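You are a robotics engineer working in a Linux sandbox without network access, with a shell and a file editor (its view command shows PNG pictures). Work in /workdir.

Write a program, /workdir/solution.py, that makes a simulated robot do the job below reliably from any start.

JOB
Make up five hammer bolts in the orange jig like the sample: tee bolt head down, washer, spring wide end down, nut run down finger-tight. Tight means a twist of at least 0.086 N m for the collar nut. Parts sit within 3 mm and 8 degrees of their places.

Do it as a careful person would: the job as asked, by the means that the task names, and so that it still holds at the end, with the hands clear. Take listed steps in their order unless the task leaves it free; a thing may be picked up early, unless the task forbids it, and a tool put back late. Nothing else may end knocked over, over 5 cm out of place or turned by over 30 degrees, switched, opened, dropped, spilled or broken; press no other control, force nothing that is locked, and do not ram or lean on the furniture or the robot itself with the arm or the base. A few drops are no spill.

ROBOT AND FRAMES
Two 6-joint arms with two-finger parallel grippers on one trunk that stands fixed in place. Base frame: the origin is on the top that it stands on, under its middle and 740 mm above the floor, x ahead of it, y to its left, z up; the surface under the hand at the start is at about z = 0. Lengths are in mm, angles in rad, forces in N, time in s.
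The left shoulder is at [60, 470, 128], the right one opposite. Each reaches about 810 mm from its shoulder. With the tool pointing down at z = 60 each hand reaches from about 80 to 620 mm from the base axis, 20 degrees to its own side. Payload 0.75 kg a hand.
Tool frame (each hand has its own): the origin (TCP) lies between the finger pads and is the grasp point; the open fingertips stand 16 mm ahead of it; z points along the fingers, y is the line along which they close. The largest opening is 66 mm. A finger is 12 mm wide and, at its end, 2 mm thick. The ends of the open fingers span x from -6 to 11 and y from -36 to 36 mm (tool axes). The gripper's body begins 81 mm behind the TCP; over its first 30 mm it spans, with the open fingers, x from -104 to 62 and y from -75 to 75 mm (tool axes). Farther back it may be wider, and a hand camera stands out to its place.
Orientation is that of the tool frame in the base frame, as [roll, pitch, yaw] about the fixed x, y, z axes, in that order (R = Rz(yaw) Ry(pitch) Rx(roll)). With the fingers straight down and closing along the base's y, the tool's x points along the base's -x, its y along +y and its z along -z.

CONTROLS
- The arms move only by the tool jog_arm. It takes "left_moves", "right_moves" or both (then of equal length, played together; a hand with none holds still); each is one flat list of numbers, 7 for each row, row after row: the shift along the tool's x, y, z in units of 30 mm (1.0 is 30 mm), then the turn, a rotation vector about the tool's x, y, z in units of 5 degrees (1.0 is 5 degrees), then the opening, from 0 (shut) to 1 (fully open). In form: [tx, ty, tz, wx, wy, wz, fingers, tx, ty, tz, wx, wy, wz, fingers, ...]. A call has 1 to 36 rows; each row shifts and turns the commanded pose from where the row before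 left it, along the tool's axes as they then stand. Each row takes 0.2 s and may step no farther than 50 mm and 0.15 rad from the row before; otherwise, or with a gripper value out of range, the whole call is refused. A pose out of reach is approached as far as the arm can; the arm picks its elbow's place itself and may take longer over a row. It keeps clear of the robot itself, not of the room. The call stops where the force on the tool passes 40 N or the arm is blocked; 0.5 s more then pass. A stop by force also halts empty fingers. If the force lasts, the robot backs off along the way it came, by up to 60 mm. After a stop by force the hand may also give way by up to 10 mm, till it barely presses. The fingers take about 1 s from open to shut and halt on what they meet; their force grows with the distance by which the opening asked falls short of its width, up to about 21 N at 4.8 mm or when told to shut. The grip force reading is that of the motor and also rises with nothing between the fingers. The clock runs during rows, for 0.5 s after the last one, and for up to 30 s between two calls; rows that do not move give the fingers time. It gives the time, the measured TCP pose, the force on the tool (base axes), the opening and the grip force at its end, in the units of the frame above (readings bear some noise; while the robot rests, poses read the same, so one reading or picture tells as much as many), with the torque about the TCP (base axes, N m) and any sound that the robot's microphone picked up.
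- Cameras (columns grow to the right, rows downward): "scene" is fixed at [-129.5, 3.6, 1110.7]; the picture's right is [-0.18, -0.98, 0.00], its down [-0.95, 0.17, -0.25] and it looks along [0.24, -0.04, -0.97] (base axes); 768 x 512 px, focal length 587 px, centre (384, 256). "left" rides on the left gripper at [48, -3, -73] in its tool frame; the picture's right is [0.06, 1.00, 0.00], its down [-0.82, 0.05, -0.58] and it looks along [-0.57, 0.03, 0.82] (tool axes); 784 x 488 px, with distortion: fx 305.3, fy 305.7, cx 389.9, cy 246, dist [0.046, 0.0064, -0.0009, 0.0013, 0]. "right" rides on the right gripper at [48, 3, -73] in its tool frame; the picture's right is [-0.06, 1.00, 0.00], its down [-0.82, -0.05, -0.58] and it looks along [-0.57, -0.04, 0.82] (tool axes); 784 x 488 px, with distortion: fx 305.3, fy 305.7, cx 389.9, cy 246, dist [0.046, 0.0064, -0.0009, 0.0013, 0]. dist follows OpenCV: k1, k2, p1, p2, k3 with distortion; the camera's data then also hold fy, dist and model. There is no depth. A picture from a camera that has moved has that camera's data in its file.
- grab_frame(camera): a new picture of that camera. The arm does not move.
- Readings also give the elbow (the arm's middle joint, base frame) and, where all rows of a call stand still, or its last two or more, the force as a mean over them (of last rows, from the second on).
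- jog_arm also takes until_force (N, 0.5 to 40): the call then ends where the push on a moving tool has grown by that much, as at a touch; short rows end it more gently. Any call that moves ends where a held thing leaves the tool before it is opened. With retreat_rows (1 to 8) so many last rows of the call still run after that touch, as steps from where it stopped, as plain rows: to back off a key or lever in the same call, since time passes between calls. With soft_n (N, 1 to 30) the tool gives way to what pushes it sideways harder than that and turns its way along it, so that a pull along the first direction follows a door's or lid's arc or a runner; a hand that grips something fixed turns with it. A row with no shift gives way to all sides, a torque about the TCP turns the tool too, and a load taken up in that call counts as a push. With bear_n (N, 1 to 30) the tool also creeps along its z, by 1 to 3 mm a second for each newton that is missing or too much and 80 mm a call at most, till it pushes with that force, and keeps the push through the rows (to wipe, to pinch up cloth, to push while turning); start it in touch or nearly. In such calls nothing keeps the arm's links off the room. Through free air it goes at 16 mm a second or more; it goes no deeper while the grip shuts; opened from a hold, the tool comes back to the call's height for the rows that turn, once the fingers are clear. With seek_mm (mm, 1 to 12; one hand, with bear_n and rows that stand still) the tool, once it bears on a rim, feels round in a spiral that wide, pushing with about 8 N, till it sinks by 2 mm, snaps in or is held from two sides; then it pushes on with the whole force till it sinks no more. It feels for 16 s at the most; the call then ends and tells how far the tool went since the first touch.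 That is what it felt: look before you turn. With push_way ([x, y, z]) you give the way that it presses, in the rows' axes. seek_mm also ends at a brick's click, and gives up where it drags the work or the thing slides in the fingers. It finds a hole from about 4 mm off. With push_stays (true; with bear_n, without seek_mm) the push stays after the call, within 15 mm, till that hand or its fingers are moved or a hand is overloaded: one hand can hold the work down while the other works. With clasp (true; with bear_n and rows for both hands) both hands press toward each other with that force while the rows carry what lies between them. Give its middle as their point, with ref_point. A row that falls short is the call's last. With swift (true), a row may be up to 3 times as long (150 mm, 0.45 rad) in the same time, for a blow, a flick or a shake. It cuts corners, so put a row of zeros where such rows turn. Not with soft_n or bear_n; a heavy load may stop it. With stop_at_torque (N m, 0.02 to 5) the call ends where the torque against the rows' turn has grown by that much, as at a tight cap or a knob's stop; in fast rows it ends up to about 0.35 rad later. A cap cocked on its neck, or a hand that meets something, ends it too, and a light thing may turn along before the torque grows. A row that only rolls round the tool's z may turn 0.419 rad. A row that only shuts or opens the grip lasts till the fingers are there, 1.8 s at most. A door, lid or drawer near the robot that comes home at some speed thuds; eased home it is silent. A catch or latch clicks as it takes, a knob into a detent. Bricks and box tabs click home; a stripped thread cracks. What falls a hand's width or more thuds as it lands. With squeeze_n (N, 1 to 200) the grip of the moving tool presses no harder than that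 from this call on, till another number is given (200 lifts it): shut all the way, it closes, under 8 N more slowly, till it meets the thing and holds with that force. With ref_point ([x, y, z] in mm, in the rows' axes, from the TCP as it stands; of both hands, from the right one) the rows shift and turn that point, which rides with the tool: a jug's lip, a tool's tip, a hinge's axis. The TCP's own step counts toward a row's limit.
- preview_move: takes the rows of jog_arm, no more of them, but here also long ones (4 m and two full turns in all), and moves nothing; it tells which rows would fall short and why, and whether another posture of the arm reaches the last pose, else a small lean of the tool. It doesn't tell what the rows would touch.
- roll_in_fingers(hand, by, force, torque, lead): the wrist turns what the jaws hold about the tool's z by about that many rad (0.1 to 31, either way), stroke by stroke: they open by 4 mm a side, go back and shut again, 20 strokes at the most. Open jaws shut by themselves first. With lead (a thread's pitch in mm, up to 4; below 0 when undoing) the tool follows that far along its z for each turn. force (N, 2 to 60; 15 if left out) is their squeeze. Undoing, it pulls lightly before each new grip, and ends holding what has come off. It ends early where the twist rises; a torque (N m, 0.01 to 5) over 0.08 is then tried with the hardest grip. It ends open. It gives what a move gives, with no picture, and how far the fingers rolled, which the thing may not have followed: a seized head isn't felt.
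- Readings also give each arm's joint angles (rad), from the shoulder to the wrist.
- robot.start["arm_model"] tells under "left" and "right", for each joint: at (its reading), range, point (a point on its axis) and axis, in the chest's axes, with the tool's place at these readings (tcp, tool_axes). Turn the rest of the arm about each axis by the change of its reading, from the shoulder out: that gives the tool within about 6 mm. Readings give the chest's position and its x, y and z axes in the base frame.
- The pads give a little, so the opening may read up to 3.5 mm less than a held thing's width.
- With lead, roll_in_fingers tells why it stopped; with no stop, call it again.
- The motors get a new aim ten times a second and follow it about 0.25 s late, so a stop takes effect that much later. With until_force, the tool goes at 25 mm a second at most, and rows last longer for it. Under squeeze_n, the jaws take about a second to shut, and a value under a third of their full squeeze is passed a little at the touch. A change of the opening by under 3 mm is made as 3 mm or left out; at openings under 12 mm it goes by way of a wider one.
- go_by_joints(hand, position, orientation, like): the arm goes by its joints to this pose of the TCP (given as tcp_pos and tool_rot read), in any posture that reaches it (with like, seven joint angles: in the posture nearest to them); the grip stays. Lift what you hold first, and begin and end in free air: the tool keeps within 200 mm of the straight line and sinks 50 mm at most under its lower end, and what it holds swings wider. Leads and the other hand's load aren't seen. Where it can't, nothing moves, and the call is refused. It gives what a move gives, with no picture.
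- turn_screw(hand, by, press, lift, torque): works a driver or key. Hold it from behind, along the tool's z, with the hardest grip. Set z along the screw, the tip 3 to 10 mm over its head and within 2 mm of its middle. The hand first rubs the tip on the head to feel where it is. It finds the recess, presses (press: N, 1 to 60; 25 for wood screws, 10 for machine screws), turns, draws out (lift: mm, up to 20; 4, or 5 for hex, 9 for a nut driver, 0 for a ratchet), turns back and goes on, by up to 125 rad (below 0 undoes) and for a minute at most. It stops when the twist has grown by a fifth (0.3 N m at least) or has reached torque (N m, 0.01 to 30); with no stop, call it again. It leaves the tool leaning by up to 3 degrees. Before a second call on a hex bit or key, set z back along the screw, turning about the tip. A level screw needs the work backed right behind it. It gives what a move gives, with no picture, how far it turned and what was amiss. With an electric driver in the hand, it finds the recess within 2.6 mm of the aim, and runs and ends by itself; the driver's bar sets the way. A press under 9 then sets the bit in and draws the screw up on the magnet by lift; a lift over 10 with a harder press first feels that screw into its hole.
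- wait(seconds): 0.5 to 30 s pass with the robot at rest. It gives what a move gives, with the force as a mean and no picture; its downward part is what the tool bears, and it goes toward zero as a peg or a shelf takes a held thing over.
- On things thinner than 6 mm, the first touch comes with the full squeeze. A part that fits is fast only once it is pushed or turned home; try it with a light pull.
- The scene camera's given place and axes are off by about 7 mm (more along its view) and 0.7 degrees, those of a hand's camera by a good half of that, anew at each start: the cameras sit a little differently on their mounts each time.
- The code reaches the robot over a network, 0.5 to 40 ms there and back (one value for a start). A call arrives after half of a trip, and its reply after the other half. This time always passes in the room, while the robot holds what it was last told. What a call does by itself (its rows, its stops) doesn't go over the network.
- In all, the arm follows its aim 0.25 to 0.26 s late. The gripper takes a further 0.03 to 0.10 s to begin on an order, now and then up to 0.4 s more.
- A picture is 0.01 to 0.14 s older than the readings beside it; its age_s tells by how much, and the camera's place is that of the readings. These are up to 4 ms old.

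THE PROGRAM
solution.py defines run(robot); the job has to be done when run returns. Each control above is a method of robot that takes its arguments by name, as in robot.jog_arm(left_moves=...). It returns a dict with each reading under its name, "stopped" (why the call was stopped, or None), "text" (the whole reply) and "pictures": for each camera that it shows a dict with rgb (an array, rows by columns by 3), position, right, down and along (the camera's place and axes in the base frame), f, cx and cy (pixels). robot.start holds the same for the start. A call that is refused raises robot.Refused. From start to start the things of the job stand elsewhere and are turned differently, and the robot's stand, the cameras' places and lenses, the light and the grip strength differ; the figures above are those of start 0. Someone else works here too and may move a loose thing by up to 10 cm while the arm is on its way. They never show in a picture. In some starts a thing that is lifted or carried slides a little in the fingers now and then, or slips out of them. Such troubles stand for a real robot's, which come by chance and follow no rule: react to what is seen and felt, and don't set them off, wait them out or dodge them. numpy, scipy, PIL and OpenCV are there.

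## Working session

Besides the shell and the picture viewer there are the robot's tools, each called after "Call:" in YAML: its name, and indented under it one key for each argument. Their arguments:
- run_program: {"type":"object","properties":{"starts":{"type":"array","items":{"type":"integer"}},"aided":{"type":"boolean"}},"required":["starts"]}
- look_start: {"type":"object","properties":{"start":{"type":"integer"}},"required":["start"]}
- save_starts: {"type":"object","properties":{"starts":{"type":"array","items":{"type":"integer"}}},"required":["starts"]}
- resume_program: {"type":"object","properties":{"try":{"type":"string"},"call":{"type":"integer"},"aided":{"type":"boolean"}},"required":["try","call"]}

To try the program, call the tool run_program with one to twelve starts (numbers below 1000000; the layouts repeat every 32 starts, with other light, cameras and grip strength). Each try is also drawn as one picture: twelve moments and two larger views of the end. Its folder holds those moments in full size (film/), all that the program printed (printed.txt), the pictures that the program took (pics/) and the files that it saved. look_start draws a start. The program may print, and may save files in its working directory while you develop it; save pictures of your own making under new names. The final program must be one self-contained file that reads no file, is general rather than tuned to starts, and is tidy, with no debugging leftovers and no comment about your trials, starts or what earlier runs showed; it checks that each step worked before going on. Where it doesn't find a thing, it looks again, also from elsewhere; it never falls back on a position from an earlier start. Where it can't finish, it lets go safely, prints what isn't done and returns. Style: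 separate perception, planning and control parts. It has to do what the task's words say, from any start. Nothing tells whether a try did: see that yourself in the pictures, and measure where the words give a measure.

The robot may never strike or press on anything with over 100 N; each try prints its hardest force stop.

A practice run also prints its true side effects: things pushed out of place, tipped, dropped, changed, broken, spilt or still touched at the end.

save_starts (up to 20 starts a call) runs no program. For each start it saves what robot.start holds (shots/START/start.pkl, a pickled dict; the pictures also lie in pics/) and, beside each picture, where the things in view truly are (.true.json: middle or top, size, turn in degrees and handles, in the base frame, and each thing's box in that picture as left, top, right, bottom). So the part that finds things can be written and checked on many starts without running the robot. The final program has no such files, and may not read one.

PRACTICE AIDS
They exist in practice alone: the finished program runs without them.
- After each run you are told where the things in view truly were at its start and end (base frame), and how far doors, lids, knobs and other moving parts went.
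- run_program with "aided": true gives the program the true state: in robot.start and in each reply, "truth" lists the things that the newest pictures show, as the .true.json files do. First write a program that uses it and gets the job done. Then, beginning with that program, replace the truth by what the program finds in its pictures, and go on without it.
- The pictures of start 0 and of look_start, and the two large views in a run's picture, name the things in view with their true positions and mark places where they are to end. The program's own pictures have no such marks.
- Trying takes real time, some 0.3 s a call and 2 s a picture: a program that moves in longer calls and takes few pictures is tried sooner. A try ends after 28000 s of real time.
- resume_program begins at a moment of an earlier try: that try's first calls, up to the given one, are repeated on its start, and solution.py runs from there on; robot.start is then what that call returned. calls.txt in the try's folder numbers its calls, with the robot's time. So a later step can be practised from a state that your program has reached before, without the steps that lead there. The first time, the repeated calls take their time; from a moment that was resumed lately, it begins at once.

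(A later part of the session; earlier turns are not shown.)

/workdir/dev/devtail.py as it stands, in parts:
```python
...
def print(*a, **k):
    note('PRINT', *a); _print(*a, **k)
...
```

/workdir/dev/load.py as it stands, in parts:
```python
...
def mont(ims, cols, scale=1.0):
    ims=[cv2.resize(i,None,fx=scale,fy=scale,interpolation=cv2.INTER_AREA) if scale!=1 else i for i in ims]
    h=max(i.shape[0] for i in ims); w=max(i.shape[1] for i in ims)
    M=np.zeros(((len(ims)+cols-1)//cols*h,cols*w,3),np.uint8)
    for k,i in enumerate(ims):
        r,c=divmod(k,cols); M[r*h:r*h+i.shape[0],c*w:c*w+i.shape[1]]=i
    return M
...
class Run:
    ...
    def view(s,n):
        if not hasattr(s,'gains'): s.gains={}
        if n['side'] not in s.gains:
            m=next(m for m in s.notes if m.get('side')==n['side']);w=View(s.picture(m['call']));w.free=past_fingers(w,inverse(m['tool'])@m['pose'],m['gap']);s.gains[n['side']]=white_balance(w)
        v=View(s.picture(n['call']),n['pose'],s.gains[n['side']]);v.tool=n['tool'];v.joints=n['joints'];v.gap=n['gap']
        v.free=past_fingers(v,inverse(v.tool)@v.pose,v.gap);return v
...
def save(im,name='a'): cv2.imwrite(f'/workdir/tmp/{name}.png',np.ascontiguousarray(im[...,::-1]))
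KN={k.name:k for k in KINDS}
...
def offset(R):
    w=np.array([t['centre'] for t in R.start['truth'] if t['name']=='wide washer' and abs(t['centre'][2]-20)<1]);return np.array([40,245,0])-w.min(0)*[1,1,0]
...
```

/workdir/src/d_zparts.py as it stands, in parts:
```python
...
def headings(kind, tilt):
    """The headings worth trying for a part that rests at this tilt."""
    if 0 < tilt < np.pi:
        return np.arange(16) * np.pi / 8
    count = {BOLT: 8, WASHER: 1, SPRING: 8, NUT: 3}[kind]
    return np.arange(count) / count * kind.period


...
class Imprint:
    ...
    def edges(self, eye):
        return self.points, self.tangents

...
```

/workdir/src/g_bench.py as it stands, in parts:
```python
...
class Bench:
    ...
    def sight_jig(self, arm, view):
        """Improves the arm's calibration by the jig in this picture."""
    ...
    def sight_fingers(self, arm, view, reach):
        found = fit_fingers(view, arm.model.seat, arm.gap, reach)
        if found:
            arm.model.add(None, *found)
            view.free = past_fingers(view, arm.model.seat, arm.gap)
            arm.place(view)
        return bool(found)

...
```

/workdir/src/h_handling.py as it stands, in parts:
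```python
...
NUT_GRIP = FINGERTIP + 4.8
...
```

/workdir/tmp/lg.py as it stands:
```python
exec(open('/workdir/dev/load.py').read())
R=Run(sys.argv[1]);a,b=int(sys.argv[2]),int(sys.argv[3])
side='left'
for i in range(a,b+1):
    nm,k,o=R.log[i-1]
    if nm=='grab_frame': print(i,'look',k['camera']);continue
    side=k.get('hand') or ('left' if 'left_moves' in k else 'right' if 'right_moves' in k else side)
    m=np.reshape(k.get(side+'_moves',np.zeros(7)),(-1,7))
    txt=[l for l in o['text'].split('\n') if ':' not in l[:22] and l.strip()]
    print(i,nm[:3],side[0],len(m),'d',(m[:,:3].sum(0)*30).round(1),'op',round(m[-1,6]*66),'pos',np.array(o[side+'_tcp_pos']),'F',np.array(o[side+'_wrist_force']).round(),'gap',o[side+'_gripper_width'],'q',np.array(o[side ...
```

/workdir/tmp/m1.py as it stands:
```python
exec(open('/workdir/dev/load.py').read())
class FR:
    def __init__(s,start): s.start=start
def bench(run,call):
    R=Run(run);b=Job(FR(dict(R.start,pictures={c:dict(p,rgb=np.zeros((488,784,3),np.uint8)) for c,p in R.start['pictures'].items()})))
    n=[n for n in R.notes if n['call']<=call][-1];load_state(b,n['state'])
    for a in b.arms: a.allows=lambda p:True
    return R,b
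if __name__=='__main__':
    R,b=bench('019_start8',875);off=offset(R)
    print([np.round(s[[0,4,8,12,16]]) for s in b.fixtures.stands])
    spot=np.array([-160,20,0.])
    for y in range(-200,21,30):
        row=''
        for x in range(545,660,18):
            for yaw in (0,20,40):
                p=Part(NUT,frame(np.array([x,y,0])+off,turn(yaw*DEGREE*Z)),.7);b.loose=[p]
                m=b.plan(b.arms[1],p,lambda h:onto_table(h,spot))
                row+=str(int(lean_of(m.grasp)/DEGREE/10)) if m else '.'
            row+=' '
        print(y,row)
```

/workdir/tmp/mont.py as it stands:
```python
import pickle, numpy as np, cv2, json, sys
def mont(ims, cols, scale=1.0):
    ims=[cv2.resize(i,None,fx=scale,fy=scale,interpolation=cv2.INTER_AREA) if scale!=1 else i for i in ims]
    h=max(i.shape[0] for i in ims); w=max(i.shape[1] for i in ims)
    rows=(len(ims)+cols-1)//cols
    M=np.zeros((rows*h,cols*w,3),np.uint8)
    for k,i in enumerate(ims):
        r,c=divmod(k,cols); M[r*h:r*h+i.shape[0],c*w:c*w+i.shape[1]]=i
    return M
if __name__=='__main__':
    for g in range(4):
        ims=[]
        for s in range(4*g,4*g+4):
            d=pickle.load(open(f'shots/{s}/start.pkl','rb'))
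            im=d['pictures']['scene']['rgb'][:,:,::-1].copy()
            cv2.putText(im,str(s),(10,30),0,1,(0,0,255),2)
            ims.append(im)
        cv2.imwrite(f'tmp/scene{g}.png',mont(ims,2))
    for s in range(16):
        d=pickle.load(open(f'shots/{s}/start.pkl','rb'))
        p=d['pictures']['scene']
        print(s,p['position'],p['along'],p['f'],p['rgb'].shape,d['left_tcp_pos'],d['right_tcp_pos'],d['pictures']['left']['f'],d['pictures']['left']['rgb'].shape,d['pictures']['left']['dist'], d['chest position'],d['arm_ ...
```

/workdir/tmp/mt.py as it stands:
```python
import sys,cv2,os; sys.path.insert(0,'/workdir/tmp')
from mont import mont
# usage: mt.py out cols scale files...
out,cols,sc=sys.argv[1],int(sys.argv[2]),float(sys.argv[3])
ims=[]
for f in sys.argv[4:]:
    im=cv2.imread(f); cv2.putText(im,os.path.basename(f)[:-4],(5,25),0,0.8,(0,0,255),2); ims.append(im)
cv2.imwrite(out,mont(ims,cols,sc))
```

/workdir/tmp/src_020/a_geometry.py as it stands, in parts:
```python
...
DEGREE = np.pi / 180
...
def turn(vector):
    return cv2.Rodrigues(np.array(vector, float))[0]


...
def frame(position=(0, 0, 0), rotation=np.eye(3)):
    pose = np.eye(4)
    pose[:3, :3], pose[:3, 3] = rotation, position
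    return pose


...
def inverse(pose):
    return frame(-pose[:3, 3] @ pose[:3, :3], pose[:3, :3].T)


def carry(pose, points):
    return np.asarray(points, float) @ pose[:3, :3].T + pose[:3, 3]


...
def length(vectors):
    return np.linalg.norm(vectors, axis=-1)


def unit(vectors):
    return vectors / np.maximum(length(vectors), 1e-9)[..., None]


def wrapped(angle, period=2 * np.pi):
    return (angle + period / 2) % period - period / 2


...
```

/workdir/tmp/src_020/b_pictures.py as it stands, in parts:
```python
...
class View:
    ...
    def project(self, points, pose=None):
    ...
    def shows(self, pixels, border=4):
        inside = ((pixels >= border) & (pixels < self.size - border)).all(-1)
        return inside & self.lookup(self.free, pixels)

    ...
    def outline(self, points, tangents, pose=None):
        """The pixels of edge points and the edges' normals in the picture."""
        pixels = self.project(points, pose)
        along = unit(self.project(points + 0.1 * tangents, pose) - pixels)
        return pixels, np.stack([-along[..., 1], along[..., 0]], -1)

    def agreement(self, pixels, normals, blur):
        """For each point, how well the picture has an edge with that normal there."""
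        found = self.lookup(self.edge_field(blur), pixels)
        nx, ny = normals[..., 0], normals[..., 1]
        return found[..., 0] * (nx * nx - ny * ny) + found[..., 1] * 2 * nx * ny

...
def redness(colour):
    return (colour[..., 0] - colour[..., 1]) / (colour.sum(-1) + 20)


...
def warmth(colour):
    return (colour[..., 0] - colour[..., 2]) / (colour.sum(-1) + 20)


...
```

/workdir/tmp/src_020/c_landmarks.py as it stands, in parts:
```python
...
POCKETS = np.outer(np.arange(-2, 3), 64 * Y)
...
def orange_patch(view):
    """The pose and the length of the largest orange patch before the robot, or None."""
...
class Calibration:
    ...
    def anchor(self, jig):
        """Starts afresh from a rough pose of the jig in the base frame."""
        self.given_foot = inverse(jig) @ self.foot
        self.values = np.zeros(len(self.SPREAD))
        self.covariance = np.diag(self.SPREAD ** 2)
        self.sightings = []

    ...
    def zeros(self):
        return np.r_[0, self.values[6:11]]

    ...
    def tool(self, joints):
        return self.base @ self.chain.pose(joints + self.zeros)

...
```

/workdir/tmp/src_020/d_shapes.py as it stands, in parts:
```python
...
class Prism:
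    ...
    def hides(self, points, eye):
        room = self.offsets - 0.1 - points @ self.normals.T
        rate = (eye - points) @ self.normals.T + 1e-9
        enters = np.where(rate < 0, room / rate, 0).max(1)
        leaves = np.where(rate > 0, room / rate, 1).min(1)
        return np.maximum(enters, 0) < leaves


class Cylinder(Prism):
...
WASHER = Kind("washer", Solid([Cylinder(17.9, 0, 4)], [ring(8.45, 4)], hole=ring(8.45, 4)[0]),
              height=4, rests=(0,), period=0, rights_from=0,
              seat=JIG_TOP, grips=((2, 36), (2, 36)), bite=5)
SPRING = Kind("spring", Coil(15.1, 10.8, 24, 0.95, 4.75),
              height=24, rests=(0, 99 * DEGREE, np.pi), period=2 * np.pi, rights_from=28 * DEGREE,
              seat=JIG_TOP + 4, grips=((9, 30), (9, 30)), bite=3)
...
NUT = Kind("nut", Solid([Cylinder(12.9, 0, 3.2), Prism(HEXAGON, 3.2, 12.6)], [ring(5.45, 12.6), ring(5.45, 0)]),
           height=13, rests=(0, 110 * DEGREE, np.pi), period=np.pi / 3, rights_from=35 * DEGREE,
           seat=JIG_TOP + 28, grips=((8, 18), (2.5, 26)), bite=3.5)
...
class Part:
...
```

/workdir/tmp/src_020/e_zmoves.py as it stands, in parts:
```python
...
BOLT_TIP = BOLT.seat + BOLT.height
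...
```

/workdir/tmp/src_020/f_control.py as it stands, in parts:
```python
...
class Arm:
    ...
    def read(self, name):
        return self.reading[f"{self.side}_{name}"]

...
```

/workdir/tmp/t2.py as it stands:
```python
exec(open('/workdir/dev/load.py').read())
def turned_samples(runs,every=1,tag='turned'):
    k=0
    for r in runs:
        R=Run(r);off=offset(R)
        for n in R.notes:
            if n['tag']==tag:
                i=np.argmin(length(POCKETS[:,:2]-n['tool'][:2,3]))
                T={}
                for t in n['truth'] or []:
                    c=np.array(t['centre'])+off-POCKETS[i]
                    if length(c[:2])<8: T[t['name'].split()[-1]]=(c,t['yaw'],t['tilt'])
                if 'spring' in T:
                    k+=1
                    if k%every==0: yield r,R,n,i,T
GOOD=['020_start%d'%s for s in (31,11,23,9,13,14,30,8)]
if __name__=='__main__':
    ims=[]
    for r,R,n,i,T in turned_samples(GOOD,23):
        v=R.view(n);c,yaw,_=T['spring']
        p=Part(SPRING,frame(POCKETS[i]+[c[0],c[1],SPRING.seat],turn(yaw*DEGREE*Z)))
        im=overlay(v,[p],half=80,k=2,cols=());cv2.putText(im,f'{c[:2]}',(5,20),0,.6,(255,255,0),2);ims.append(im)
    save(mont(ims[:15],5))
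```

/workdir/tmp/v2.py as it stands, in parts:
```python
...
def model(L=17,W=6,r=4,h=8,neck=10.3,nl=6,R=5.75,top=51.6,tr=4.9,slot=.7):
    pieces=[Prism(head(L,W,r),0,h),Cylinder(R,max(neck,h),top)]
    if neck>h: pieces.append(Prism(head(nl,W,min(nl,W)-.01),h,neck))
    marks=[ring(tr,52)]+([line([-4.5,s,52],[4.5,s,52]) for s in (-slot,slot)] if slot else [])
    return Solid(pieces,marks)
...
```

View /workdir/tmp/a.png

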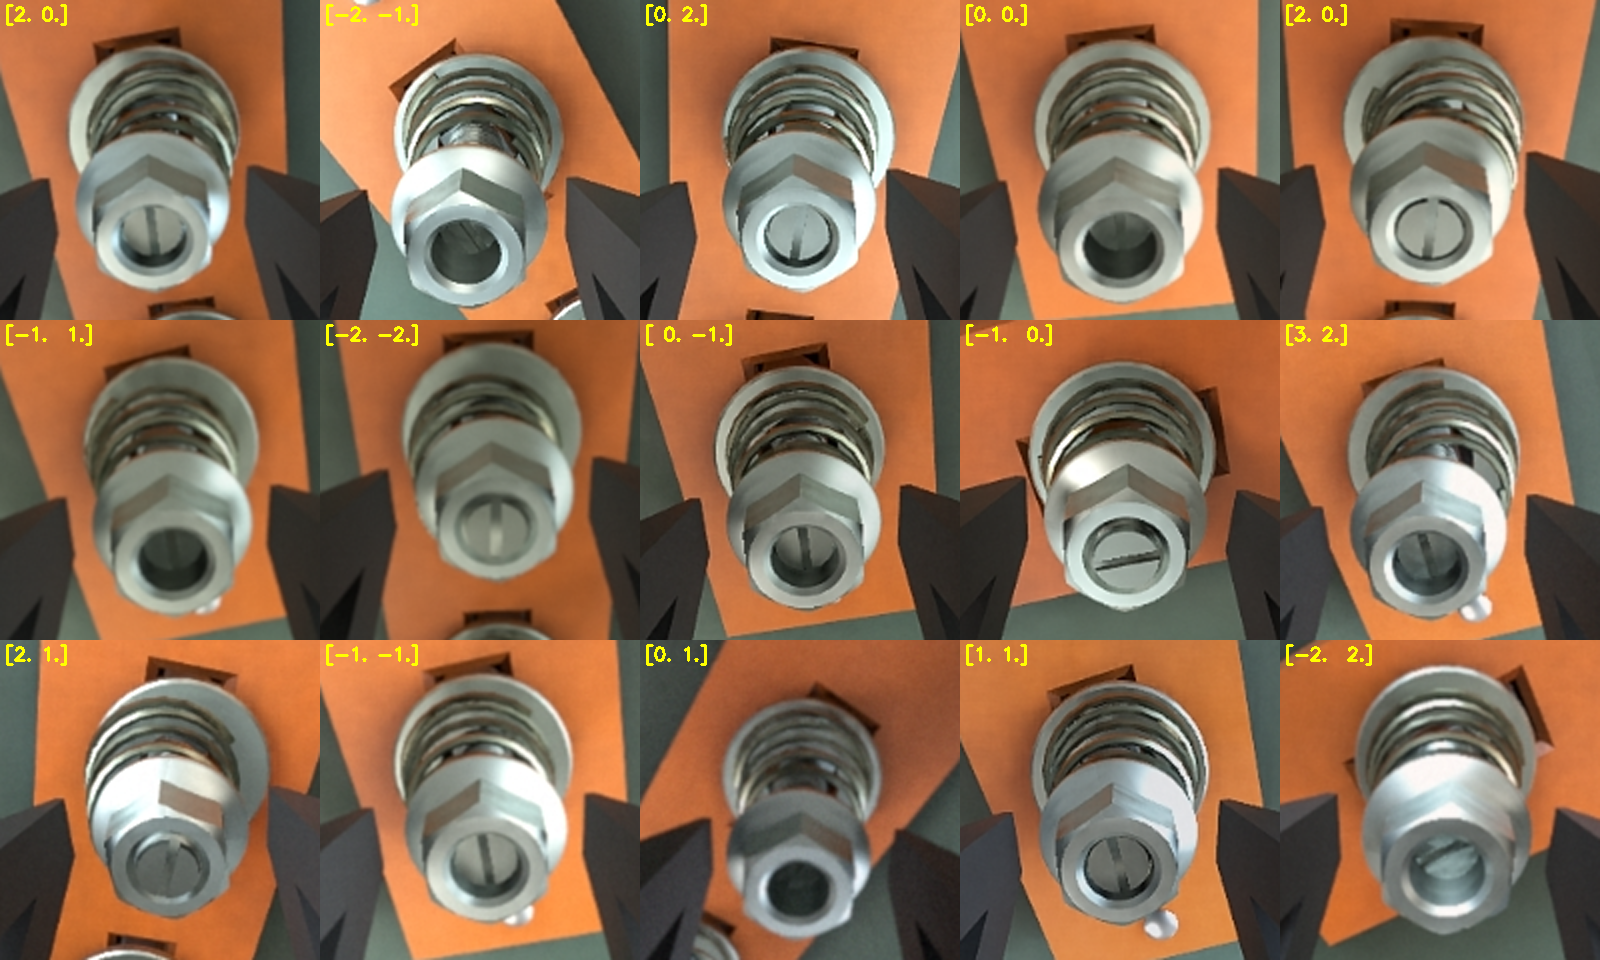

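```bash
cd /workdir && cat > tmp/t3.py <<'EOF'
exec(open('/workdir/tmp/t2.py').read().split("if __name__")[0])
def find_spring(view,pocket,nut_h,blur=0.8,zmax=99,spins=16):
    cover=Cylinder(13.5,nut_h,nut_h+10);shank=Cylinder(6.5,20,70)
    shifts=np.array([[x,y,0] for x in np.arange(-4,4.1,.5) for y in np.arange(-4,4.1,.5) if x*x+y*y<19])
    best=[]
    for spin in np.arange(spins)*2*np.pi/spins:
        pose=frame(pocket+SPRING.seat*Z,turn(spin*Z))
        pts,tan=SPRING.shape.edges(carry(inverse(pose),view.eye));pts,tan=carry(pose,pts),tan@pose[:3,:3].T
        ok=~cover.hides(pts-pocket,view.eye-pocket)&~shank.hides(pts-pocket,view.eye-pocket)&(pts[:,2]<SPRING.seat+zmax)
        pts,tan=pts[ok],tan[ok]
        nor=view.outline(pts,tan)[1];px=view.project(pts+shifts[:,None])
        m=(view.agreement(px,nor,blur)*view.shows(px)).mean(1)
        best.append((m.max(),shifts[m.argmax()],spin))
    return max(best,key=lambda b:b[0])
if __name__=='__main__':
  S=[(R.view(n),i,T) for r,R,n,i,T in turned_samples(GOOD,4)]
  for kw in (dict(),dict(blur=0.6),dict(zmax=12),dict(blur=1.2)):
    E=[]
    for v,i,T in S:
        h=T['nut'][0][2]-6.5 if 'nut' in T else 56
        m,s,spin=find_spring(v,POCKETS[i],h,**kw)
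        d=unit((v.eye-POCKETS[i])*[1,1,0]);e=(s-T['spring'][0])*[1,1,0]
        E.append([e@d,np.cross(d,e)[2],m,wrapped(spin-T['spring'][1]*DEGREE)/DEGREE])
    E=np.array(E);print(kw,len(E));print(np.percentile(E,[0,5,25,50,75,95,100],axis=0).T)
EOF
time python3 tmp/t3.py
```

```text
{} 90
[[  -1.48   -0.35    1.11    2.08    3.15    4.46    5.32]
 [  -1.33   -0.97   -0.44   -0.16    0.1     0.65    1.17]
 [   0.61    0.64    0.68    0.72    0.75    0.78    0.79]
 [-178.   -174.28 -141.75   -8.25   85.12  157.02  176.5 ]]
{'blur': 0.6} 90
[[  -0.98   -0.35    0.93    2.14    2.95    4.46    5.32]
 [  -1.33   -0.97   -0.49   -0.16    0.11    0.75    1.17]
 [   0.63    0.66    0.69    0.73    0.77    0.79    0.8 ]
 [-177.5  -166.5  -116.62    6.    109.5   165.32  178.  ]]
{'zmax': 12} 90
[[  -2.43   -0.94    0.85    1.99    2.92    3.81    4.74]
 [  -2.63   -1.21   -0.39   -0.07    0.38    0.78    1.54]
 [   0.63    0.67    0.71    0.75    0.76    0.8     0.81]
 [-174.   -155.32 -104.63  -31.75   64.88  159.7   178.  ]]
{'blur': 1.2} 90
[[  -1.48   -0.18    1.5     2.46    3.3     4.53    7.  ]
 [  -1.3    -0.95   -0.49   -0.1     0.24    0.78    1.03]
 [   0.58    0.62    0.66    0.7     0.73    0.76    0.78]
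 [-180.   -166.5  -122.25  -10.5    78.25  159.5   176.5 ]]
real	0m55.614s
user	0m48.669s
sys	0m3.844s
```

```bash
cd /workdir && cat > dev/ends.py <<'EOF'
exec(open('/workdir/dev/load.py').read())
import sys
def final_truth(R):
    """latest sighting of each (pocket, kind)"""
    off=offset(R);F={}
    for n in R.notes:
        for t in n['truth'] or []:
            c=np.array(t['centre'])+off;i=np.argmin(length(POCKETS[:,:2]-c[:2]))
            if length((c-POCKETS[i])[:2])<8 and t['name'].split()[-1] in KN: F[i,t['name'].split()[-1]]=(c-POCKETS[i],t['tilt'],t['yaw'])
    return F
if __name__=='__main__':
  for r in sys.argv[1:]:
    R=Run(r);F=final_truth(R)
    print(r,' | '.join(k[0]+' '+' '.join('%.1f'%length(F[i,k][0][:2])+('' if F[i,k][1]<2 else 't%d'%F[i,k][1]) if (i,k) in F else '-' for i in range(5)) for k in KN),'z',[int(F[i,'nut'][0][2]) for i in range(5) if (i,'nut') in F])
EOF
python3 dev/ends.py 020_start{31,11,23,9,13,14,30,8} 019_start{1,3,22,2,25}
```

```text
020_start31 b 0.0 0.0 0.0 0.0 0.0 | w 1.0 1.0 1.0 1.4 1.4 | s 3.2 1.0 2.2 1.0 2.8 | n - - 0.0 - - z [58]
020_start11 b 0.0 0.0 1.0 1.0 0.0 | w 1.0 0.0 1.0 0.0 1.0 | s 2.8 0.0 0.0 1.0 2.2 | n - 0.0 - - - z [58]
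020_start23 b 0.0 0.0 1.0 0.0 1.0 | w 0.0 0.0 1.0 0.0 1.0 | s 2.0 2.0 3.0 1.0 1.0 | n - - - - 1.0 z [58]
020_start9 b 0.0 0.0 0.0 0.0 0.0 | w 1.4 0.0 0.0 0.0 0.0 | s 1.4 0.0 3.6 0.0 1.4 | n - - - 0.0 - z [58]
020_start13 b 0.0 0.0 0.0 0.0 0.0 | w 1.4 1.0 1.0 0.0 0.0 | s 1.4 1.0 0.0 2.0 1.0 | n 0.0 - - - - z [58]
020_start14 b 0.0 0.0 0.0 0.0 1.0 | w 2.2 0.0 1.0 0.0 1.4 | s 2.0 0.0 2.2 1.0 1.0 | n - - 0.0 0.0 - z [58, 59]
020_start30 b 0.0 0.0 0.0 0.0 0.0 | w 1.4 1.4 1.0 0.0 1.4 | s 2.2 2.8 1.0 0.0 3.0 | n - 0.0 - - 0.0 z [58, 58]
020_start8 b 0.0 0.0 0.0 0.0 1.0 | w 0.0 2.8 0.0 1.0 2.2 | s 0.0 0.0 1.0 1.0 2.0 | n - 0.0 0.0 0.0 - z [58, 58, 58]
019_start1 b 0.0 0.0 0.0 0.0 0.0 | w 0.0 0.0 0.0 1.4 0.0 | s 3.2 1.0 1.4 1.0 1.4 | n - - 0.0 - - z [58]
019_start3 b 1.0 0.0 0.0 0.0 1.0 | w 0.0 1.0 1.4 0.0 2.2 | s 2.2 1.0 1.0 1.0 1.4 | n 1.0 0.0 - 0.0 0.0 z [58, 58, 59, 59]
019_start22 b 0.0 0.0 0.0 0.0 0.0 | w 0.0 1.0 1.0 1.4 1.0 | s 2.0 2.2 1.4 0.0 1.0 | n 0.0 - 0.0 0.0 - z [58, 58, 58]
019_start2 b 0.0 0.0 0.0 0.0 0.0 | w 1.0 2.2 1.4 1.0 1.4 | s 3.2 2.2 2.2 1.4 3.2 | n 0.0 0.0 0.0 0.0 0.0 z [58, 58, 58, 58, 58]
019_start25 b 0.0 0.0 0.0 1.0 1.0 | w 0.0 2.8 1.0 2.2 1.4 | s 1.0 2.8 2.0 3.2 1.0 | n 0.0 - - - - z [58]
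```

```bash
cd /workdir && cat > tmp/t4.py <<'EOF'
import re,glob,numpy as np
np.set_printoptions(precision=2,suppress=True,linewidth=200)
E=[];tw=[]
for f in sorted(glob.glob('/workdir/runs/020_*/notes.txt')):
    seq=[]
    def flush():
        if not seq: return
        strokes=[s for s in seq if s[0]=='s']
        if not strokes: return
        rem=sum(s[1] for s in strokes);row=[]
        for s in seq:
            if s[0]=='s': rem-=s[1]
            else: E.append((rem/2/np.pi*1.75,s[1],s[2]))
        tw.append(strokes[-1][2:])
    for l in open(f):
        w=l.split()
        if len(w)<2: continue
        if w[1] in('DIRECT','RELAY','STACK','PRINT'): flush();seq=[]
        if w[1]=='stroke': seq.append(['s',float(w[2]),float(w[3]),float(w[4]),float(w[3])])
        if w[1]=='step': seq[-1][1:4]=float(w[2]),float(w[3]),float(w[4])
        if w[1]=='nut':
            m=re.search(r'\[(.*)\] (\S+)',l);seq.append(['n',float(m[1].split()[2]),float(m[2])])
E=np.array(E)
for lo,hi in ((0,0.01),(0.01,1.5),(1.5,3),(3,5),(5,8),(8,13)):
    k=(E[:,0]>=lo)&(E[:,0]<hi);print(lo,hi,k.sum(),'vision',np.percentile(E[k,1]-E[k,0],[0,10,50,90,100]),'fused',np.percentile(E[k,2]-E[k,0],[0,10,50,90,100]))
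print(np.array(tw).T)
EOF
python3 tmp/t4.py; sed -n 1,12p runs/020_start31/notes.txt | cut -c1-150; grep -n "stroke\|step" runs/020_start31/notes.txt | sed -n 1,22p
```

```text
0 0.01 28 vision [-1.2  -0.8  -0.45  0.13  8.3 ] fused [-0.   -0.   -0.   -0.    8.08]
0.01 1.5 41 vision [-1.37 -1.12 -0.7  -0.07  8.03] fused [-0.6  -0.57 -0.52 -0.47  8.23]
1.5 3 40 vision [-1.83 -1.13 -0.87 -0.46 -0.26] fused [-1.68 -1.47 -1.08 -0.69 -0.5 ]
3 5 80 vision [-1.84 -1.53 -1.07 -0.62 -0.33] fused [-1.82 -1.45 -1.04 -0.65 -0.48]
5 8 80 vision [-1.92 -1.49 -1.02 -0.58 -0.25] fused [-1.84 -1.39 -0.99 -0.66 -0.36]
8 13 79 vision [-2.36 -1.47 -0.97 -0.56 -0.4 ] fused [-2.35 -1.54 -1.02 -0.58 -0.43]
[[ 0.32  0.24  0.29  0.26  0.31  0.31  0.32  0.36  0.25  0.28  0.04  0.31  0.3   0.27  0.35  0.32  0.28  0.37  0.31  0.38  0.29  0.25  0.28  0.3   0.24  0.32  0.34  0.31  0.24  0.26  0.3   0.25
   0.29  0.35  0.28  0.26  0.26  0.39  0.23  0.37  0.32]
 [ 0.3   0.    0.    0.    0.3   0.    0.    0.    0.    0.    0.    0.    0.    0.2   0.    0.2   0.    0.2   0.    0.2   0.2   0.    0.3   0.3   0.    0.3   0.    0.    0.    0.    0.    0.
   0.    0.    0.    0.2   0.    0.    0.    0.    0.  ]
 [-0.12 -0.09  0.03 -0.02 -0.08 -0.07 -0.15  0.01 -0.04 -0.02  0.04 -0.01 -0.09 -0.01 -0.14 -0.02  0.02 -0.09 -0.22 -0.07 -0.06 -0.1  -0.02 -0.01 -0.03  0.   -0.05 -0.13 -0.01  0.01 -0.17 -0.06
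  -0.   -0.05 -0.01 -0.05 -0.07 -0.08  0.01 -0.06 -0.04]]
78 SURVEY w0.80 w0.80 w0.77 w0.77 w0.76 b0.74 n0.72 n0.71 n0.71 n0.70 n0.65 b0.64 b0.60 b0.58 s0.57 b0.55 s0.52 s0.51 s0.51 s0.50 b0.27 s0.31/101 n0.2
79 DIRECT bolt left [-95.3 305.3 31.7] 4 0.00
81 loose bolt 0.75 [0.6 -0.5 0.3] 5.74 0.82
85 low 0.72 [0.6 -0.3 -0.3] [-0.2 0.4 0.5]
90 held 0.55 [-0.2 0.2 0.1 -0.5 -0.3 0.3]
93 entry [0.3 -0.4 0.3]
95 down [0.5 -0.5 -0.8]
97 seated 0.55 [0.3 -0.3 0.0]
98 DIRECT bolt left [-175.6 161.1 25.7] 3 0.00
100 loose bolt 0.74 [0.4 0.0 0.3] -0.03 0.25
103 low 0.65 [-0.0 0.4 0.6] [-0.0 -0.5 -0.5]
109 held 0.45 [-0.2 0.2 0.1 -0.5 -0.2 -0.2]
132:619 stroke 4.97 0.05 0.00 81.32
134:626 stroke 5.22 0.03 0.00 79.27
136:636 stroke 5.22 0.03 0.00 80.25
138:644 stroke 5.22 0.06 0.00 78.76
140:650 stroke 5.22 0.02 0.00 76.72
142:658 stroke 5.23 0.08 0.00 75.72
144:664 stroke 5.23 0.06 0.00 75.00
146:672 stroke 1.53 -0.05 0.00 73.64 stop
147:673 step 1.57 0.06 0.00
148:674 step 1.60 0.34 0.00
158:705 stroke 4.89 0.05 0.00 80.76
160:713 stroke 5.23 0.04 0.00 80.62
162:721 stroke 5.22 0.01 0.00 80.40
164:729 stroke 5.23 0.00 0.00 78.58
166:736 stroke 5.24 0.09 0.00 77.63
168:743 stroke 5.23 0.01 0.00 74.85
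170:750 stroke 5.23 0.06 0.00 74.40
172:756 stroke 1.54 -0.13 0.00 74.39 stop
173:757 step 1.57 0.04 0.00
174:758 step 1.62 0.02 0.00
175:759 step 1.66 0.26 0.00
176:761 step 1.68 0.31 0.00
```

```bash
cd /workdir && cat > tmp/t5.py <<'EOF'
exec(open('/workdir/tmp/t2.py').read().split("if __name__")[0])
def sideways(view, kind, nut):
    """How far the washer or spring under a nut lies to one side of the pocket's axis, across the line of sight."""
    pocket = POCKETS[length(POCKETS - nut.middle).argmin()]
    covers = [Cylinder(13.5, nut.pose[2, 3], BOLT_TIP + 10), Cylinder(10 if kind is WASHER else 6.5, 0, BOLT_TIP)]
    shifts = np.array([[x, y, 0] for x, y in itertools.product(np.arange(-4, 4.1, 0.4), repeat=2)])
    best = (-1, None)
    for spin in headings(kind, 0):
        pose = frame(pocket + kind.seat * Z, turn(spin * Z))
        points, tangents = kind.shape.edges(carry(inverse(pose), view.eye))
        points, tangents = carry(pose, points), tangents @ pose[:3, :3].T
        seen = ~np.any([cover.hides(points - pocket, view.eye - pocket) for cover in covers], axis=0)
        pixels = view.project(points[seen] + shifts[:, None])
        merit = (view.agreement(pixels, view.outline(points[seen], tangents[seen])[1], 0.8) * view.shows(pixels)).mean(1)
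        best = max(best, (merit.max(), tuple(shifts[merit.argmax()])))
    return np.dot(best[1], view.tool[:3, 1]),best[0]
S=[(R.view(n),i,T) for r,R,n,i,T in turned_samples(GOOD,2) if 'washer' in T]
for kind in (WASHER,SPRING):
    E=[]
    for v,i,T in S:
        h=v.tool[2,3]-NUT_GRIP
        if h>57: continue
        s,m=sideways(v,kind,Part(NUT,frame(POCKETS[i]+h*Z)))
        E.append([s-T[kind.name][0]@v.tool[:3,1],m,s])
    E=np.array(E);print(kind.name,len(E));print(np.percentile(E,[0,5,25,50,75,95,100],axis=0).T)
EOF
time python3 tmp/t5.py
```

```text
washer 67
[[-1.26 -0.69 -0.19  0.05  0.33  0.6   0.93]
 [ 0.84  0.85  0.88  0.89  0.9   0.91  0.92]
 [-2.14 -1.19 -0.38  0.02  0.43  1.12  2.87]]
spring 67
[[-1.51 -0.93 -0.31  0.1   0.45  1.    2.09]
 [ 0.61  0.64  0.67  0.71  0.75  0.79  0.81]
 [-2.03 -1.87 -0.69  0.26  1.26  2.62  3.34]]
real	0m20.617s
user	0m17.299s
sys	0m2.457s
```

```bash
cd /workdir && python3 tmp/lg.py 020_start18 1 29 q | cut -c1-200 | head -40; python3 tmp/mt.py tmp/a.png 4 0.5 $(ls runs/020_start18/pics/*.png | sed -n '2p;4,10p') $(ls runs/020_start19/pics/*.png | sed -n '2p;4,10p'); ls runs/020_start18/pics/*.png
```

```text
1 go_ l 1 d [0. 0. 0.] op 0 pos [336.1 249.4 242. ] F [-5.  4. -6.] gap 65.9 q [ 0.67 -0.01  1.54  0.    1.63  0.67] 
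2 jog l 16 d [ 46.3 190.6  32.1] op 66 pos [289.8 439.6 210.1] F [ 1. -1. -1.] gap 65.9 q [ 0.13 -0.42  2.05  0.    1.52  0.13] 
3 go_ r 1 d [0. 0. 0.] op 0 pos [345.  -78.6 216.5] F [ -7. -11.  -9.] gap 65.9 q [0.94 0.48 0.93 0.   1.75 0.94] 
4 jog r 24 d [  54.9 -360.7    7.5] op 66 pos [ 291.7 -438.8  209.2] F [ 4.  2. -0.] gap 65.9 q [ 0.13 -0.41  2.04  0.    1.51  0.13] 
5 look scene
6 jog l 25 d [  -0.4 -368.5  -56.2] op 66 pos [287.6  71.2 261.2] F [-1.  2. -2.] gap 65.9 q [1.05 0.39 0.91 0.   1.84 1.03] 
7 look left
8 jog l 3 d [-8.3  2.2 -0.2] op 66 pos [294.6  72.9 263.7] F [ 4. -5.  3.] gap 65.9 q [ 1.04  0.4   0.88 -0.    1.85  1.03] 
9 look left
10 jog l 4 d [27.6 21.4  0.7] op 66 pos [267.7  94.4 259.8] F [ 0.  1. -3.] gap 65.9 q [1.06 0.26 1.12 0.   1.76 1.03] 
11 look left
12 jog l 3 d [  0.6 -20.4  -0.9] op 66 pos [265.5  74.9 262.2] F [-4.  7. -6.] gap 65.9 q [1.09 0.33 1.01 0.   1.8  1.04] 
13 look left
14 jog l 3 d [ 0.2 -2.   0.2] op 66 pos [265.1  72.7 263.7] F [-6. 10. -7.] gap 65.9 q [1.09 0.34 0.99 0.   1.81 1.06] 
15 look left
16 jog l 3 d [-0.4 -7.7  0.5] op 66 pos [266.1  63.4 261. ] F [  4. -10.   6.] gap 65.9 q [1.1  0.38 0.94 0.   1.83 1.06] 
17 look left
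18 jog l 3 d [ 0.3  2.1 -0.3] op 66 pos [265.8  66.4 261.3] F [-3.  8. -7.] gap 65.9 q [1.1  0.36 0.96 0.   1.82 1.06] 
19 look left
20 jog l 3 d [ 0.4 -1.3 -0.2] op 66 pos [265.3  64.  264.4] F [-5.  9. -8.] gap 65.9 q [ 1.1   0.37  0.93 -0.    1.83  1.06] 
21 look left
22 jog l 3 d [-0.5  6.   0.4] op 66 pos [266.5  69.8 259.8] F [  6. -11.   6.] gap 65.9 q [1.09 0.35 0.98 0.   1.81 1.05] 
23 look left
24 jog l 3 d [ 0.1 -4.1 -0.7] op 66 pos [265.2  67.5 262.4] F [-3.  4. -5.] gap 65.9 q [1.1  0.36 0.96 0.   1.82 1.06] 
25 look left
26 jog l 3 d [0.1 0.6 0.2] op 66 pos [266.7  67.4 262. ] F [ 1.  3. -3.] gap 65.9 q [1.1  0.36 0.96 0.   1.82 1.05] 
27 look left
28 jog l 3 d [ 0.4 -0.2  0. ] op 66 pos [265.9  66.9 262.2] F [ 3. -6.  4.] gap 65.9 q [1.1  0.36 0.96 0.   1.82 1.05] 
29 look left
runs/020_start18/pics/000_left.png
runs/020_start18/pics/000_right.png
runs/020_start18/pics/000_scene.png
runs/020_start18/pics/007_scene.png
runs/020_start18/pics/010_left.png
runs/020_start18/pics/012_left.png
runs/020_start18/pics/014_left.png
runs/020_start18/pics/017_left.png
runs/020_start18/pics/019_left.png
runs/020_start18/pics/021_left.png
runs/020_start18/pics/024_left.png
runs/020_start18/pics/026_left.png
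runs/020_start18/pics/028_left.png
runs/020_start18/pics/030_left.png
runs/020_start18/pics/033_left.png
runs/020_start18/pics/035_left.png
```

View /workdir/tmp/a.png

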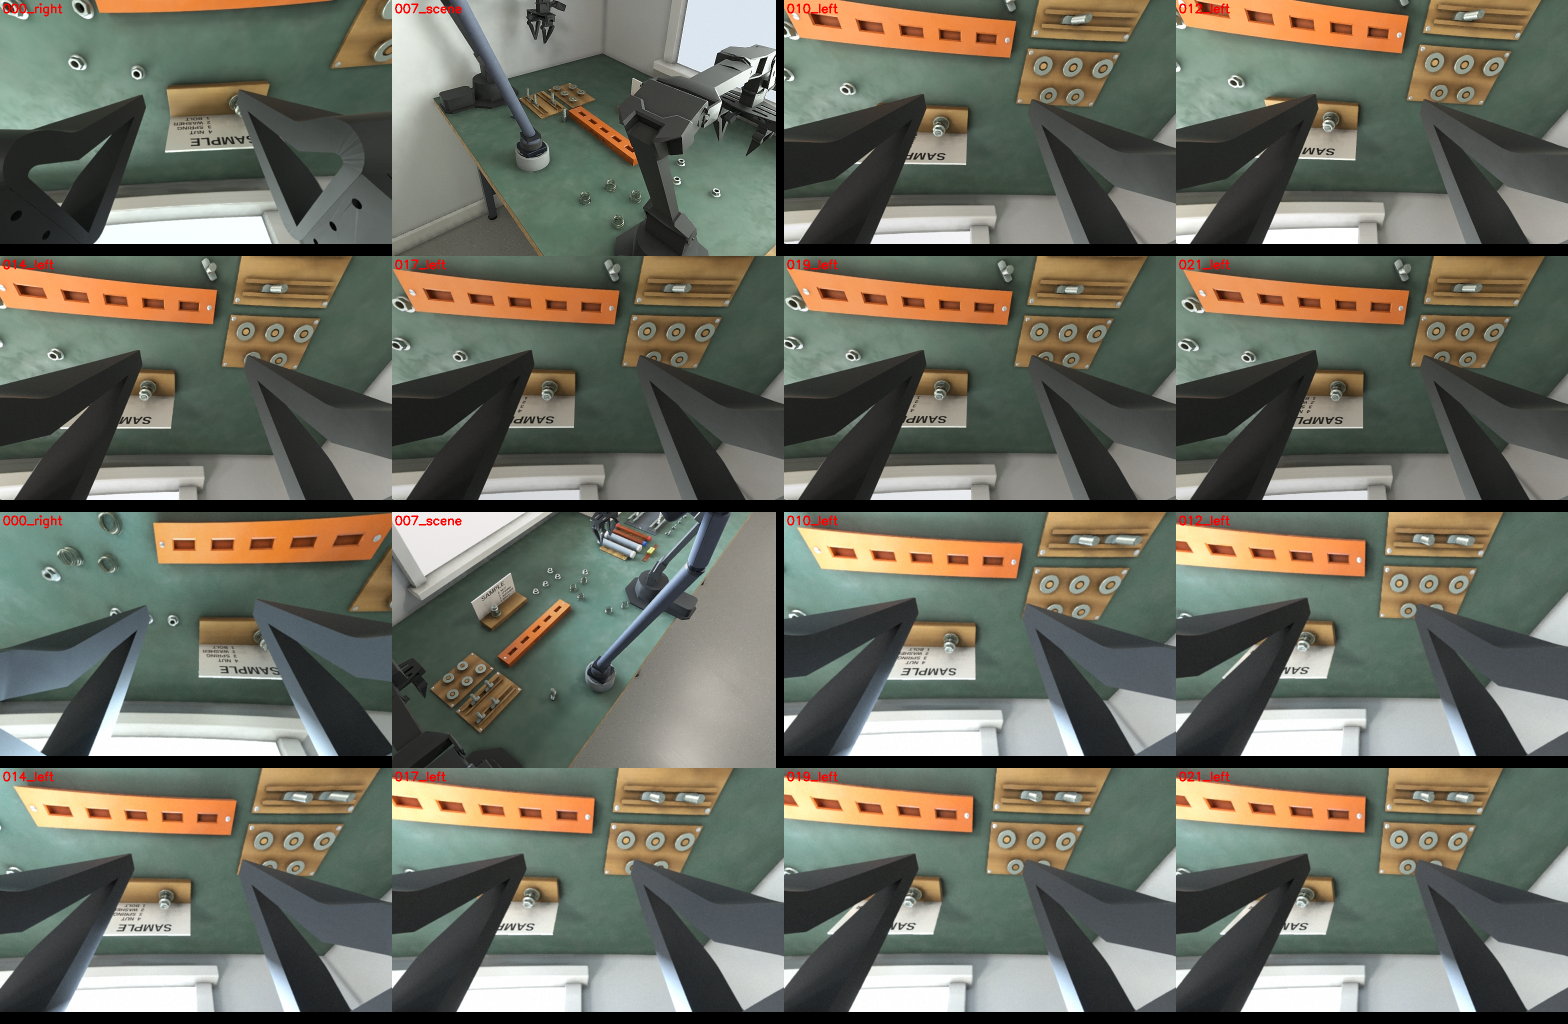

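```bash
cd /workdir && cat > tmp/j1.py <<'EOF'
exec(open('/workdir/tmp/m1.py').read().split("if __name__")[0])
for r in ('020_start18','020_start19'):
  R=Run(r)
  for n in R.notes[:6]:
    R,b=bench(r,n['call']);arm=b.arms[0];v=R.view(n);arm.reading=[o for nm,k,o in R.log[:n['call']] if 'clock' in o][-1]
    f=b.sight_fingers(arm,v,10);v.pose=inverse(arm.model.base)@v.pose;p=orange_patch(v)
    arm.model.anchor(p[0]);b.sight_fingers(arm,v,10);ok=b.sight_jig(arm,v)
    print(r,f,p[0][:2,3],round(p[1]),ok,inverse(arm.model.base)[:2,3],arm.model.values[6:11]/DEGREE)
EOF
python3 tmp/j1.py; python3 - <<'EOF'
exec(open('/workdir/dev/load.py').read())
import glob
for r in sorted(glob.glob('/workdir/runs/020_*')+glob.glob('/workdir/runs/019_*')):
    R=Run(r.split('/')[-1]);print(r.split('/')[-1],*[np.round(a['model']['values'][6:11]/DEGREE,1) for a in R.notes[-1]['state']['arms']])
EOF
```

```text
020_start18 True [267.89   1.  ] 266 True [263.61  36.03] [-0.15 -0.09 -0.31  2.1   0.34]
020_start18 True [269.55  21.71] 224 True [256.47  37.94] [-0.19 -0.08  0.39  2.74  0.24]
020_start18 True [267.78  -0.77] 269 True [235.31  39.29] [-0.02 -0.    2.63  4.09  0.4 ]
020_start18 True [267.54  -8.44] 282 True [229.39 -24.3 ] [-0.04  0.05  2.8   4.2  -0.47]
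020_start18 True [267.63  -6.66] 278 True [229.95 -24.66] [-0.02  0.06  2.77  4.12 -0.45]
020_start18 True [267.26  -7.99] 279 True [230.65 -24.52] [-0.04  0.05  2.69  4.17 -0.44]
020_start19 True [302.86  82.35] 139 True [304.19 109.88] [ 0.07  0.04 -0.72  0.66  0.18]
020_start19 True [305.11  81.83] 137 True [306.26 107.59] [ 0.16  0.1  -0.6   0.32  0.37]
020_start19 True [303.57  60.26] 183 True [304.9   43.24] [ 0.11  0.09 -0.46  0.34 -0.27]
020_start19 True [304.28  79.64] 142 True [303.35 106.16] [ 0.2   0.12 -0.3   0.31  0.29]
020_start19 True [304.73  82.1 ] 136 True [303.87 107.66] [ 0.18  0.11 -0.38  0.46  0.28]
020_start19 True [305.23  81.68] 137 True [305.8 107.9] [ 0.18  0.11 -0.59  0.41  0.34]
019_start1 [-0.2  0.2  4.9 -0.8 -1. ] [ 0.3 -0.1  1.3  0.   2.2]
019_start10 [-0.7 -0.3  2.5 -1.2  3. ] [ 0.4 -0.1 -1.6  0.7  3.9]
019_start2 [-0.3 -0.1 -0.8 -0.3  1.7] [-0.3  0.4  0.9 -1.1  4.1]
019_start22 [ 0.2 -0.4 -1.5 -1.   0.5] [ 0.2  0.1  1.4 -0.4 -1.5]
019_start25 [-0.3 -0.5 -1.9 -2.3 -1.3] [-0.2  0.  -3.6 -1.4 -1.1]
019_start3 [ 0.1  0.3  0.9 -1.4  0.8] [-0.4  0.4 -2.3 -1.6 -1.7]
019_start8 [ 0.3 -0.   0.2 -1.8 -2. ] [-0.3  0.1 -2.4 -0.6  0.7]
020_start11 [ 0.1 -0.2  0.6 -1.1 -0.1] [-0.3 -0.   4.9  0.3 -1.7]
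020_start13 [-0.7  0.3 -3.6  1.2 -0.8] [ 0.2 -0.5 -3.5 -0.7  1.4]
020_start14 [-0.4 -0.5  1.7  0.2 -2.6] [-0.5  0.5  1.3  2.4  2.3]
020_start18 [0. 0. 0. 0. 0.] [0. 0. 0. 0. 0.]
020_start19 [0. 0. 0. 0. 0.] [0. 0. 0. 0. 0.]
020_start20 [ 0.1 -0.1  0.1 -0.1  4.5] [ 0.4 -0.1 -0.8 -0.4 -4. ]
020_start23 [-0.3 -0.1 -3.4 -0.9  0.4] [ 0.1 -0.4 -0.9  0.9  1.1]
020_start30 [-0.5 -0.5 -4.4  0.6  2.3] [ 0.2  0.3 -2.1 -1.5  3.5]
020_start31 [ 0.3 -0.6 -3.4 -0.1  1.6] [ 0.   0.   1.  -0.8  3.8]
020_start5 [ 0.3 -0.4  0.4 -0.7  1.2] [-0.2 -0.1 -2.  -1.4 -1.2]
020_start8 [ 0.4 -0.   0.1 -1.8 -2. ] [-0.3  0.  -2.4 -0.6  0.7]
020_start9 [-0.1  0.2  0.7  0.3  1.9] [-0.   0.5  0.6 -1.8 -1.6]
```

```bash
cd /workdir && cat > tmp/j2.py <<'EOF'
exec(open('/workdir/dev/load.py').read())
import glob
ims=[]
for r in sorted(glob.glob('/workdir/runs/020_*')+glob.glob('/workdir/runs/019_*')):
    R=Run(r.split('/')[-1])
    for side in ('left','right'):
        N=[n for n in R.notes if n['side']==side]
        if not N: continue
        v=R.view(N[0]);c=v.colour
        hue=(c[...,0]-c[...,1])/(c[...,0]-c[...,2]+1e-3);warm=(warmth(c)>0.08)&v.free
        if len(N)>12:
            v2=R.view(N[1]);v2.pose=N[1]['pose']
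            m=np.zeros(v.free.shape,np.uint8)
        out=f"{r.split('/')[-1]} {side} gains {v.gains.round(2)}"
        red=redness(c)
        k=warm&(hue>0.56);w=warm&(hue<0.5)
        print(out,'jig',k.sum(),np.percentile(red[k],[5,50]).round(2),np.percentile(hue[k],[5,50]).round(2),'wood',w.sum(),np.percentile(red[w],[50,95]).round(2),np.percentile(hue[w],[50,95]).round(2),'between',(warm&~k&~w).sum())
        if r[-2:] in('18','19') or len(ims)<4:
            ims+=[v.rgb[:300],cv2.applyColorMap(np.uint8(np.clip(red/0.28,0,1)*255),cv2.COLORMAP_JET)[:300,:,::-1],cv2.applyColorMap(np.uint8(np.clip((hue-.25)/.55,0,1)*255*warm),cv2.COLORMAP_JET)[:300,:,::-1]]
save(mont(ims,3,.66))
EOF
python3 tmp/j2.py
```

```text
019_start1 left gains [0.98 1.   0.89] jig 21086 [0.16 0.19] [0.58 0.59] wood 41282 [0.06 0.07] [0.33 0.36] between 714
019_start1 right gains [0.95 1.   0.9 ] jig 25750 [0.17 0.21] [0.57 0.59] wood 18183 [0.07 0.08] [0.35 0.39] between 731
019_start10 left gains [0.99 1.   0.91] jig 7321 [0.15 0.18] [0.56 0.59] wood 40677 [0.05 0.07] [0.29 0.36] between 19209
019_start10 right gains [0.99 1.   0.93] jig 22248 [0.15 0.2 ] [0.56 0.58] wood 15398 [0.06 0.08] [0.34 0.41] between 3929
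019_start2 left gains [0.84 1.   1.04] jig 7451 [0.13 0.19] [0.56 0.61] wood 53848 [0.06 0.11] [0.33 0.45] between 4953
019_start2 right gains [0.9  1.   0.99] jig 17601 [0.16 0.21] [0.56 0.58] wood 17867 [0.06 0.08] [0.35 0.42] between 12853
019_start22 left gains [0.92 1.   1.01] jig 5383 [0.14 0.21] [0.57 0.62] wood 47597 [0.05 0.1 ] [0.31 0.48] between 8895
019_start22 right gains [0.91 1.   1.01] jig 3947 [0.17 0.24] [0.56 0.64] wood 32651 [0.06 0.13] [0.32 0.49] between 14664
019_start25 left gains [0.92 1.   0.99] jig 31451 [0.17 0.2 ] [0.58 0.6 ] wood 36337 [0.06 0.08] [0.35 0.38] between 599
019_start25 right gains [0.98 1.   0.94] jig 32710 [0.18 0.22] [0.59 0.6 ] wood 19871 [0.07 0.08] [0.36 0.39] between 573
019_start3 left gains [0.93 1.   1.03] jig 12050 [0.16 0.21] [0.57 0.59] wood 43820 [0.07 0.12] [0.37 0.49] between 11795
019_start3 right gains [0.94 1.   0.99] jig 24511 [0.18 0.22] [0.56 0.59] wood 21354 [0.07 0.09] [0.39 0.42] between 3952
019_start8 left gains [0.93 1.   0.97] jig 28869 [0.18 0.21] [0.56 0.59] wood 27241 [0.08 0.1 ] [0.39 0.43] between 3813
019_start8 right gains [0.97 1.   0.94] jig 32714 [0.19 0.23] [0.57 0.58] wood 19074 [0.08 0.11] [0.41 0.45] between 2301
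020_start11 left gains [0.95 1.   0.96] jig 6201 [0.13 0.18] [0.56 0.61] wood 43337 [0.05 0.09] [0.31 0.48] between 15863
020_start11 right gains [0.96 1.   0.96] jig 4067 [0.16 0.22] [0.56 0.64] wood 27504 [0.06 0.11] [0.31 0.49] between 17227
020_start13 left gains [0.91 1.   1.03] jig 30231 [0.17 0.2 ] [0.56 0.58] wood 33676 [0.07 0.08] [0.37 0.4 ] between 3250
020_start13 right gains [0.91 1.   1.02] jig 25432 [0.18 0.22] [0.57 0.59] wood 21963 [0.07 0.09] [0.37 0.4 ] between 745
020_start14 left gains [0.93 1.   0.96] jig 11029 [0.15 0.2 ] [0.56 0.59] wood 44705 [0.07 0.11] [0.36 0.48] between 6933
020_start14 right gains [0.93 1.   0.96] jig 13256 [0.18 0.22] [0.56 0.58] wood 21034 [0.08 0.13] [0.39 0.49] between 11288
020_start18 left gains [0.92 1.   1.02] jig 10767 [0.17 0.2 ] [0.56 0.58] wood 37897 [0.06 0.11] [0.34 0.49] between 20427
020_start19 left gains [0.94 1.   0.98] jig 9058 [0.12 0.2 ] [0.56 0.59] wood 53023 [0.06 0.11] [0.33 0.44] between 3905
020_start20 left gains [0.93 1.   1.05] jig 5521 [0.14 0.22] [0.57 0.62] wood 53855 [0.06 0.1 ] [0.33 0.45] between 7246
020_start20 right gains [0.91 1.   1.05] jig 5582 [0.14 0.24] [0.56 0.62] wood 34455 [0.07 0.14] [0.38 0.48] between 8278
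020_start23 left gains [0.91 1.   0.98] jig 7405 [0.14 0.18] [0.56 0.61] wood 48800 [0.06 0.1 ] [0.32 0.48] between 9136
020_start23 right gains [0.91 1.   1.01] jig 23504 [0.16 0.2 ] [0.56 0.57] wood 17641 [0.06 0.09] [0.33 0.43] between 10416
020_start30 left gains [0.92 1.   0.97] jig 23120 [0.16 0.2 ] [0.56 0.6 ] wood 31789 [0.07 0.08] [0.37 0.4 ] between 8823
020_start30 right gains [0.92 1.   1.01] jig 28419 [0.17 0.22] [0.58 0.6 ] wood 18359 [0.08 0.09] [0.38 0.41] between 578
020_start31 left gains [0.94 1.   1.03] jig 26183 [0.16 0.2 ] [0.56 0.59] wood 37073 [0.07 0.08] [0.35 0.39] between 4962
020_start31 right gains [0.96 1.   0.99] jig 29367 [0.18 0.22] [0.58 0.59] wood 19894 [0.07 0.09] [0.37 0.41] between 647
020_start5 left gains [0.95 1.   0.99] jig 13512 [0.14 0.2 ] [0.56 0.58] wood 39966 [0.06 0.07] [0.32 0.37] between 17010
020_start5 right gains [0.88 1.   1.05] jig 28166 [0.17 0.21] [0.56 0.58] wood 19853 [0.07 0.08] [0.35 0.39] between 2632
020_start8 left gains [0.93 1.   0.97] jig 28565 [0.18 0.21] [0.56 0.59] wood 27463 [0.08 0.1 ] [0.39 0.43] between 3995
020_start8 right gains [0.97 1.   0.94] jig 32411 [0.19 0.23] [0.57 0.58] wood 19451 [0.08 0.1 ] [0.4  0.45] between 2477
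020_start9 left gains [0.91 1.   1.07] jig 20829 [0.16 0.2 ] [0.56 0.58] wood 36371 [0.06 0.08] [0.35 0.39] between 7255
020_start9 right gains [0.93 1.   1.05] jig 26462 [0.18 0.21] [0.57 0.58] wood 21867 [0.07 0.08] [0.36 0.39] between 711
```

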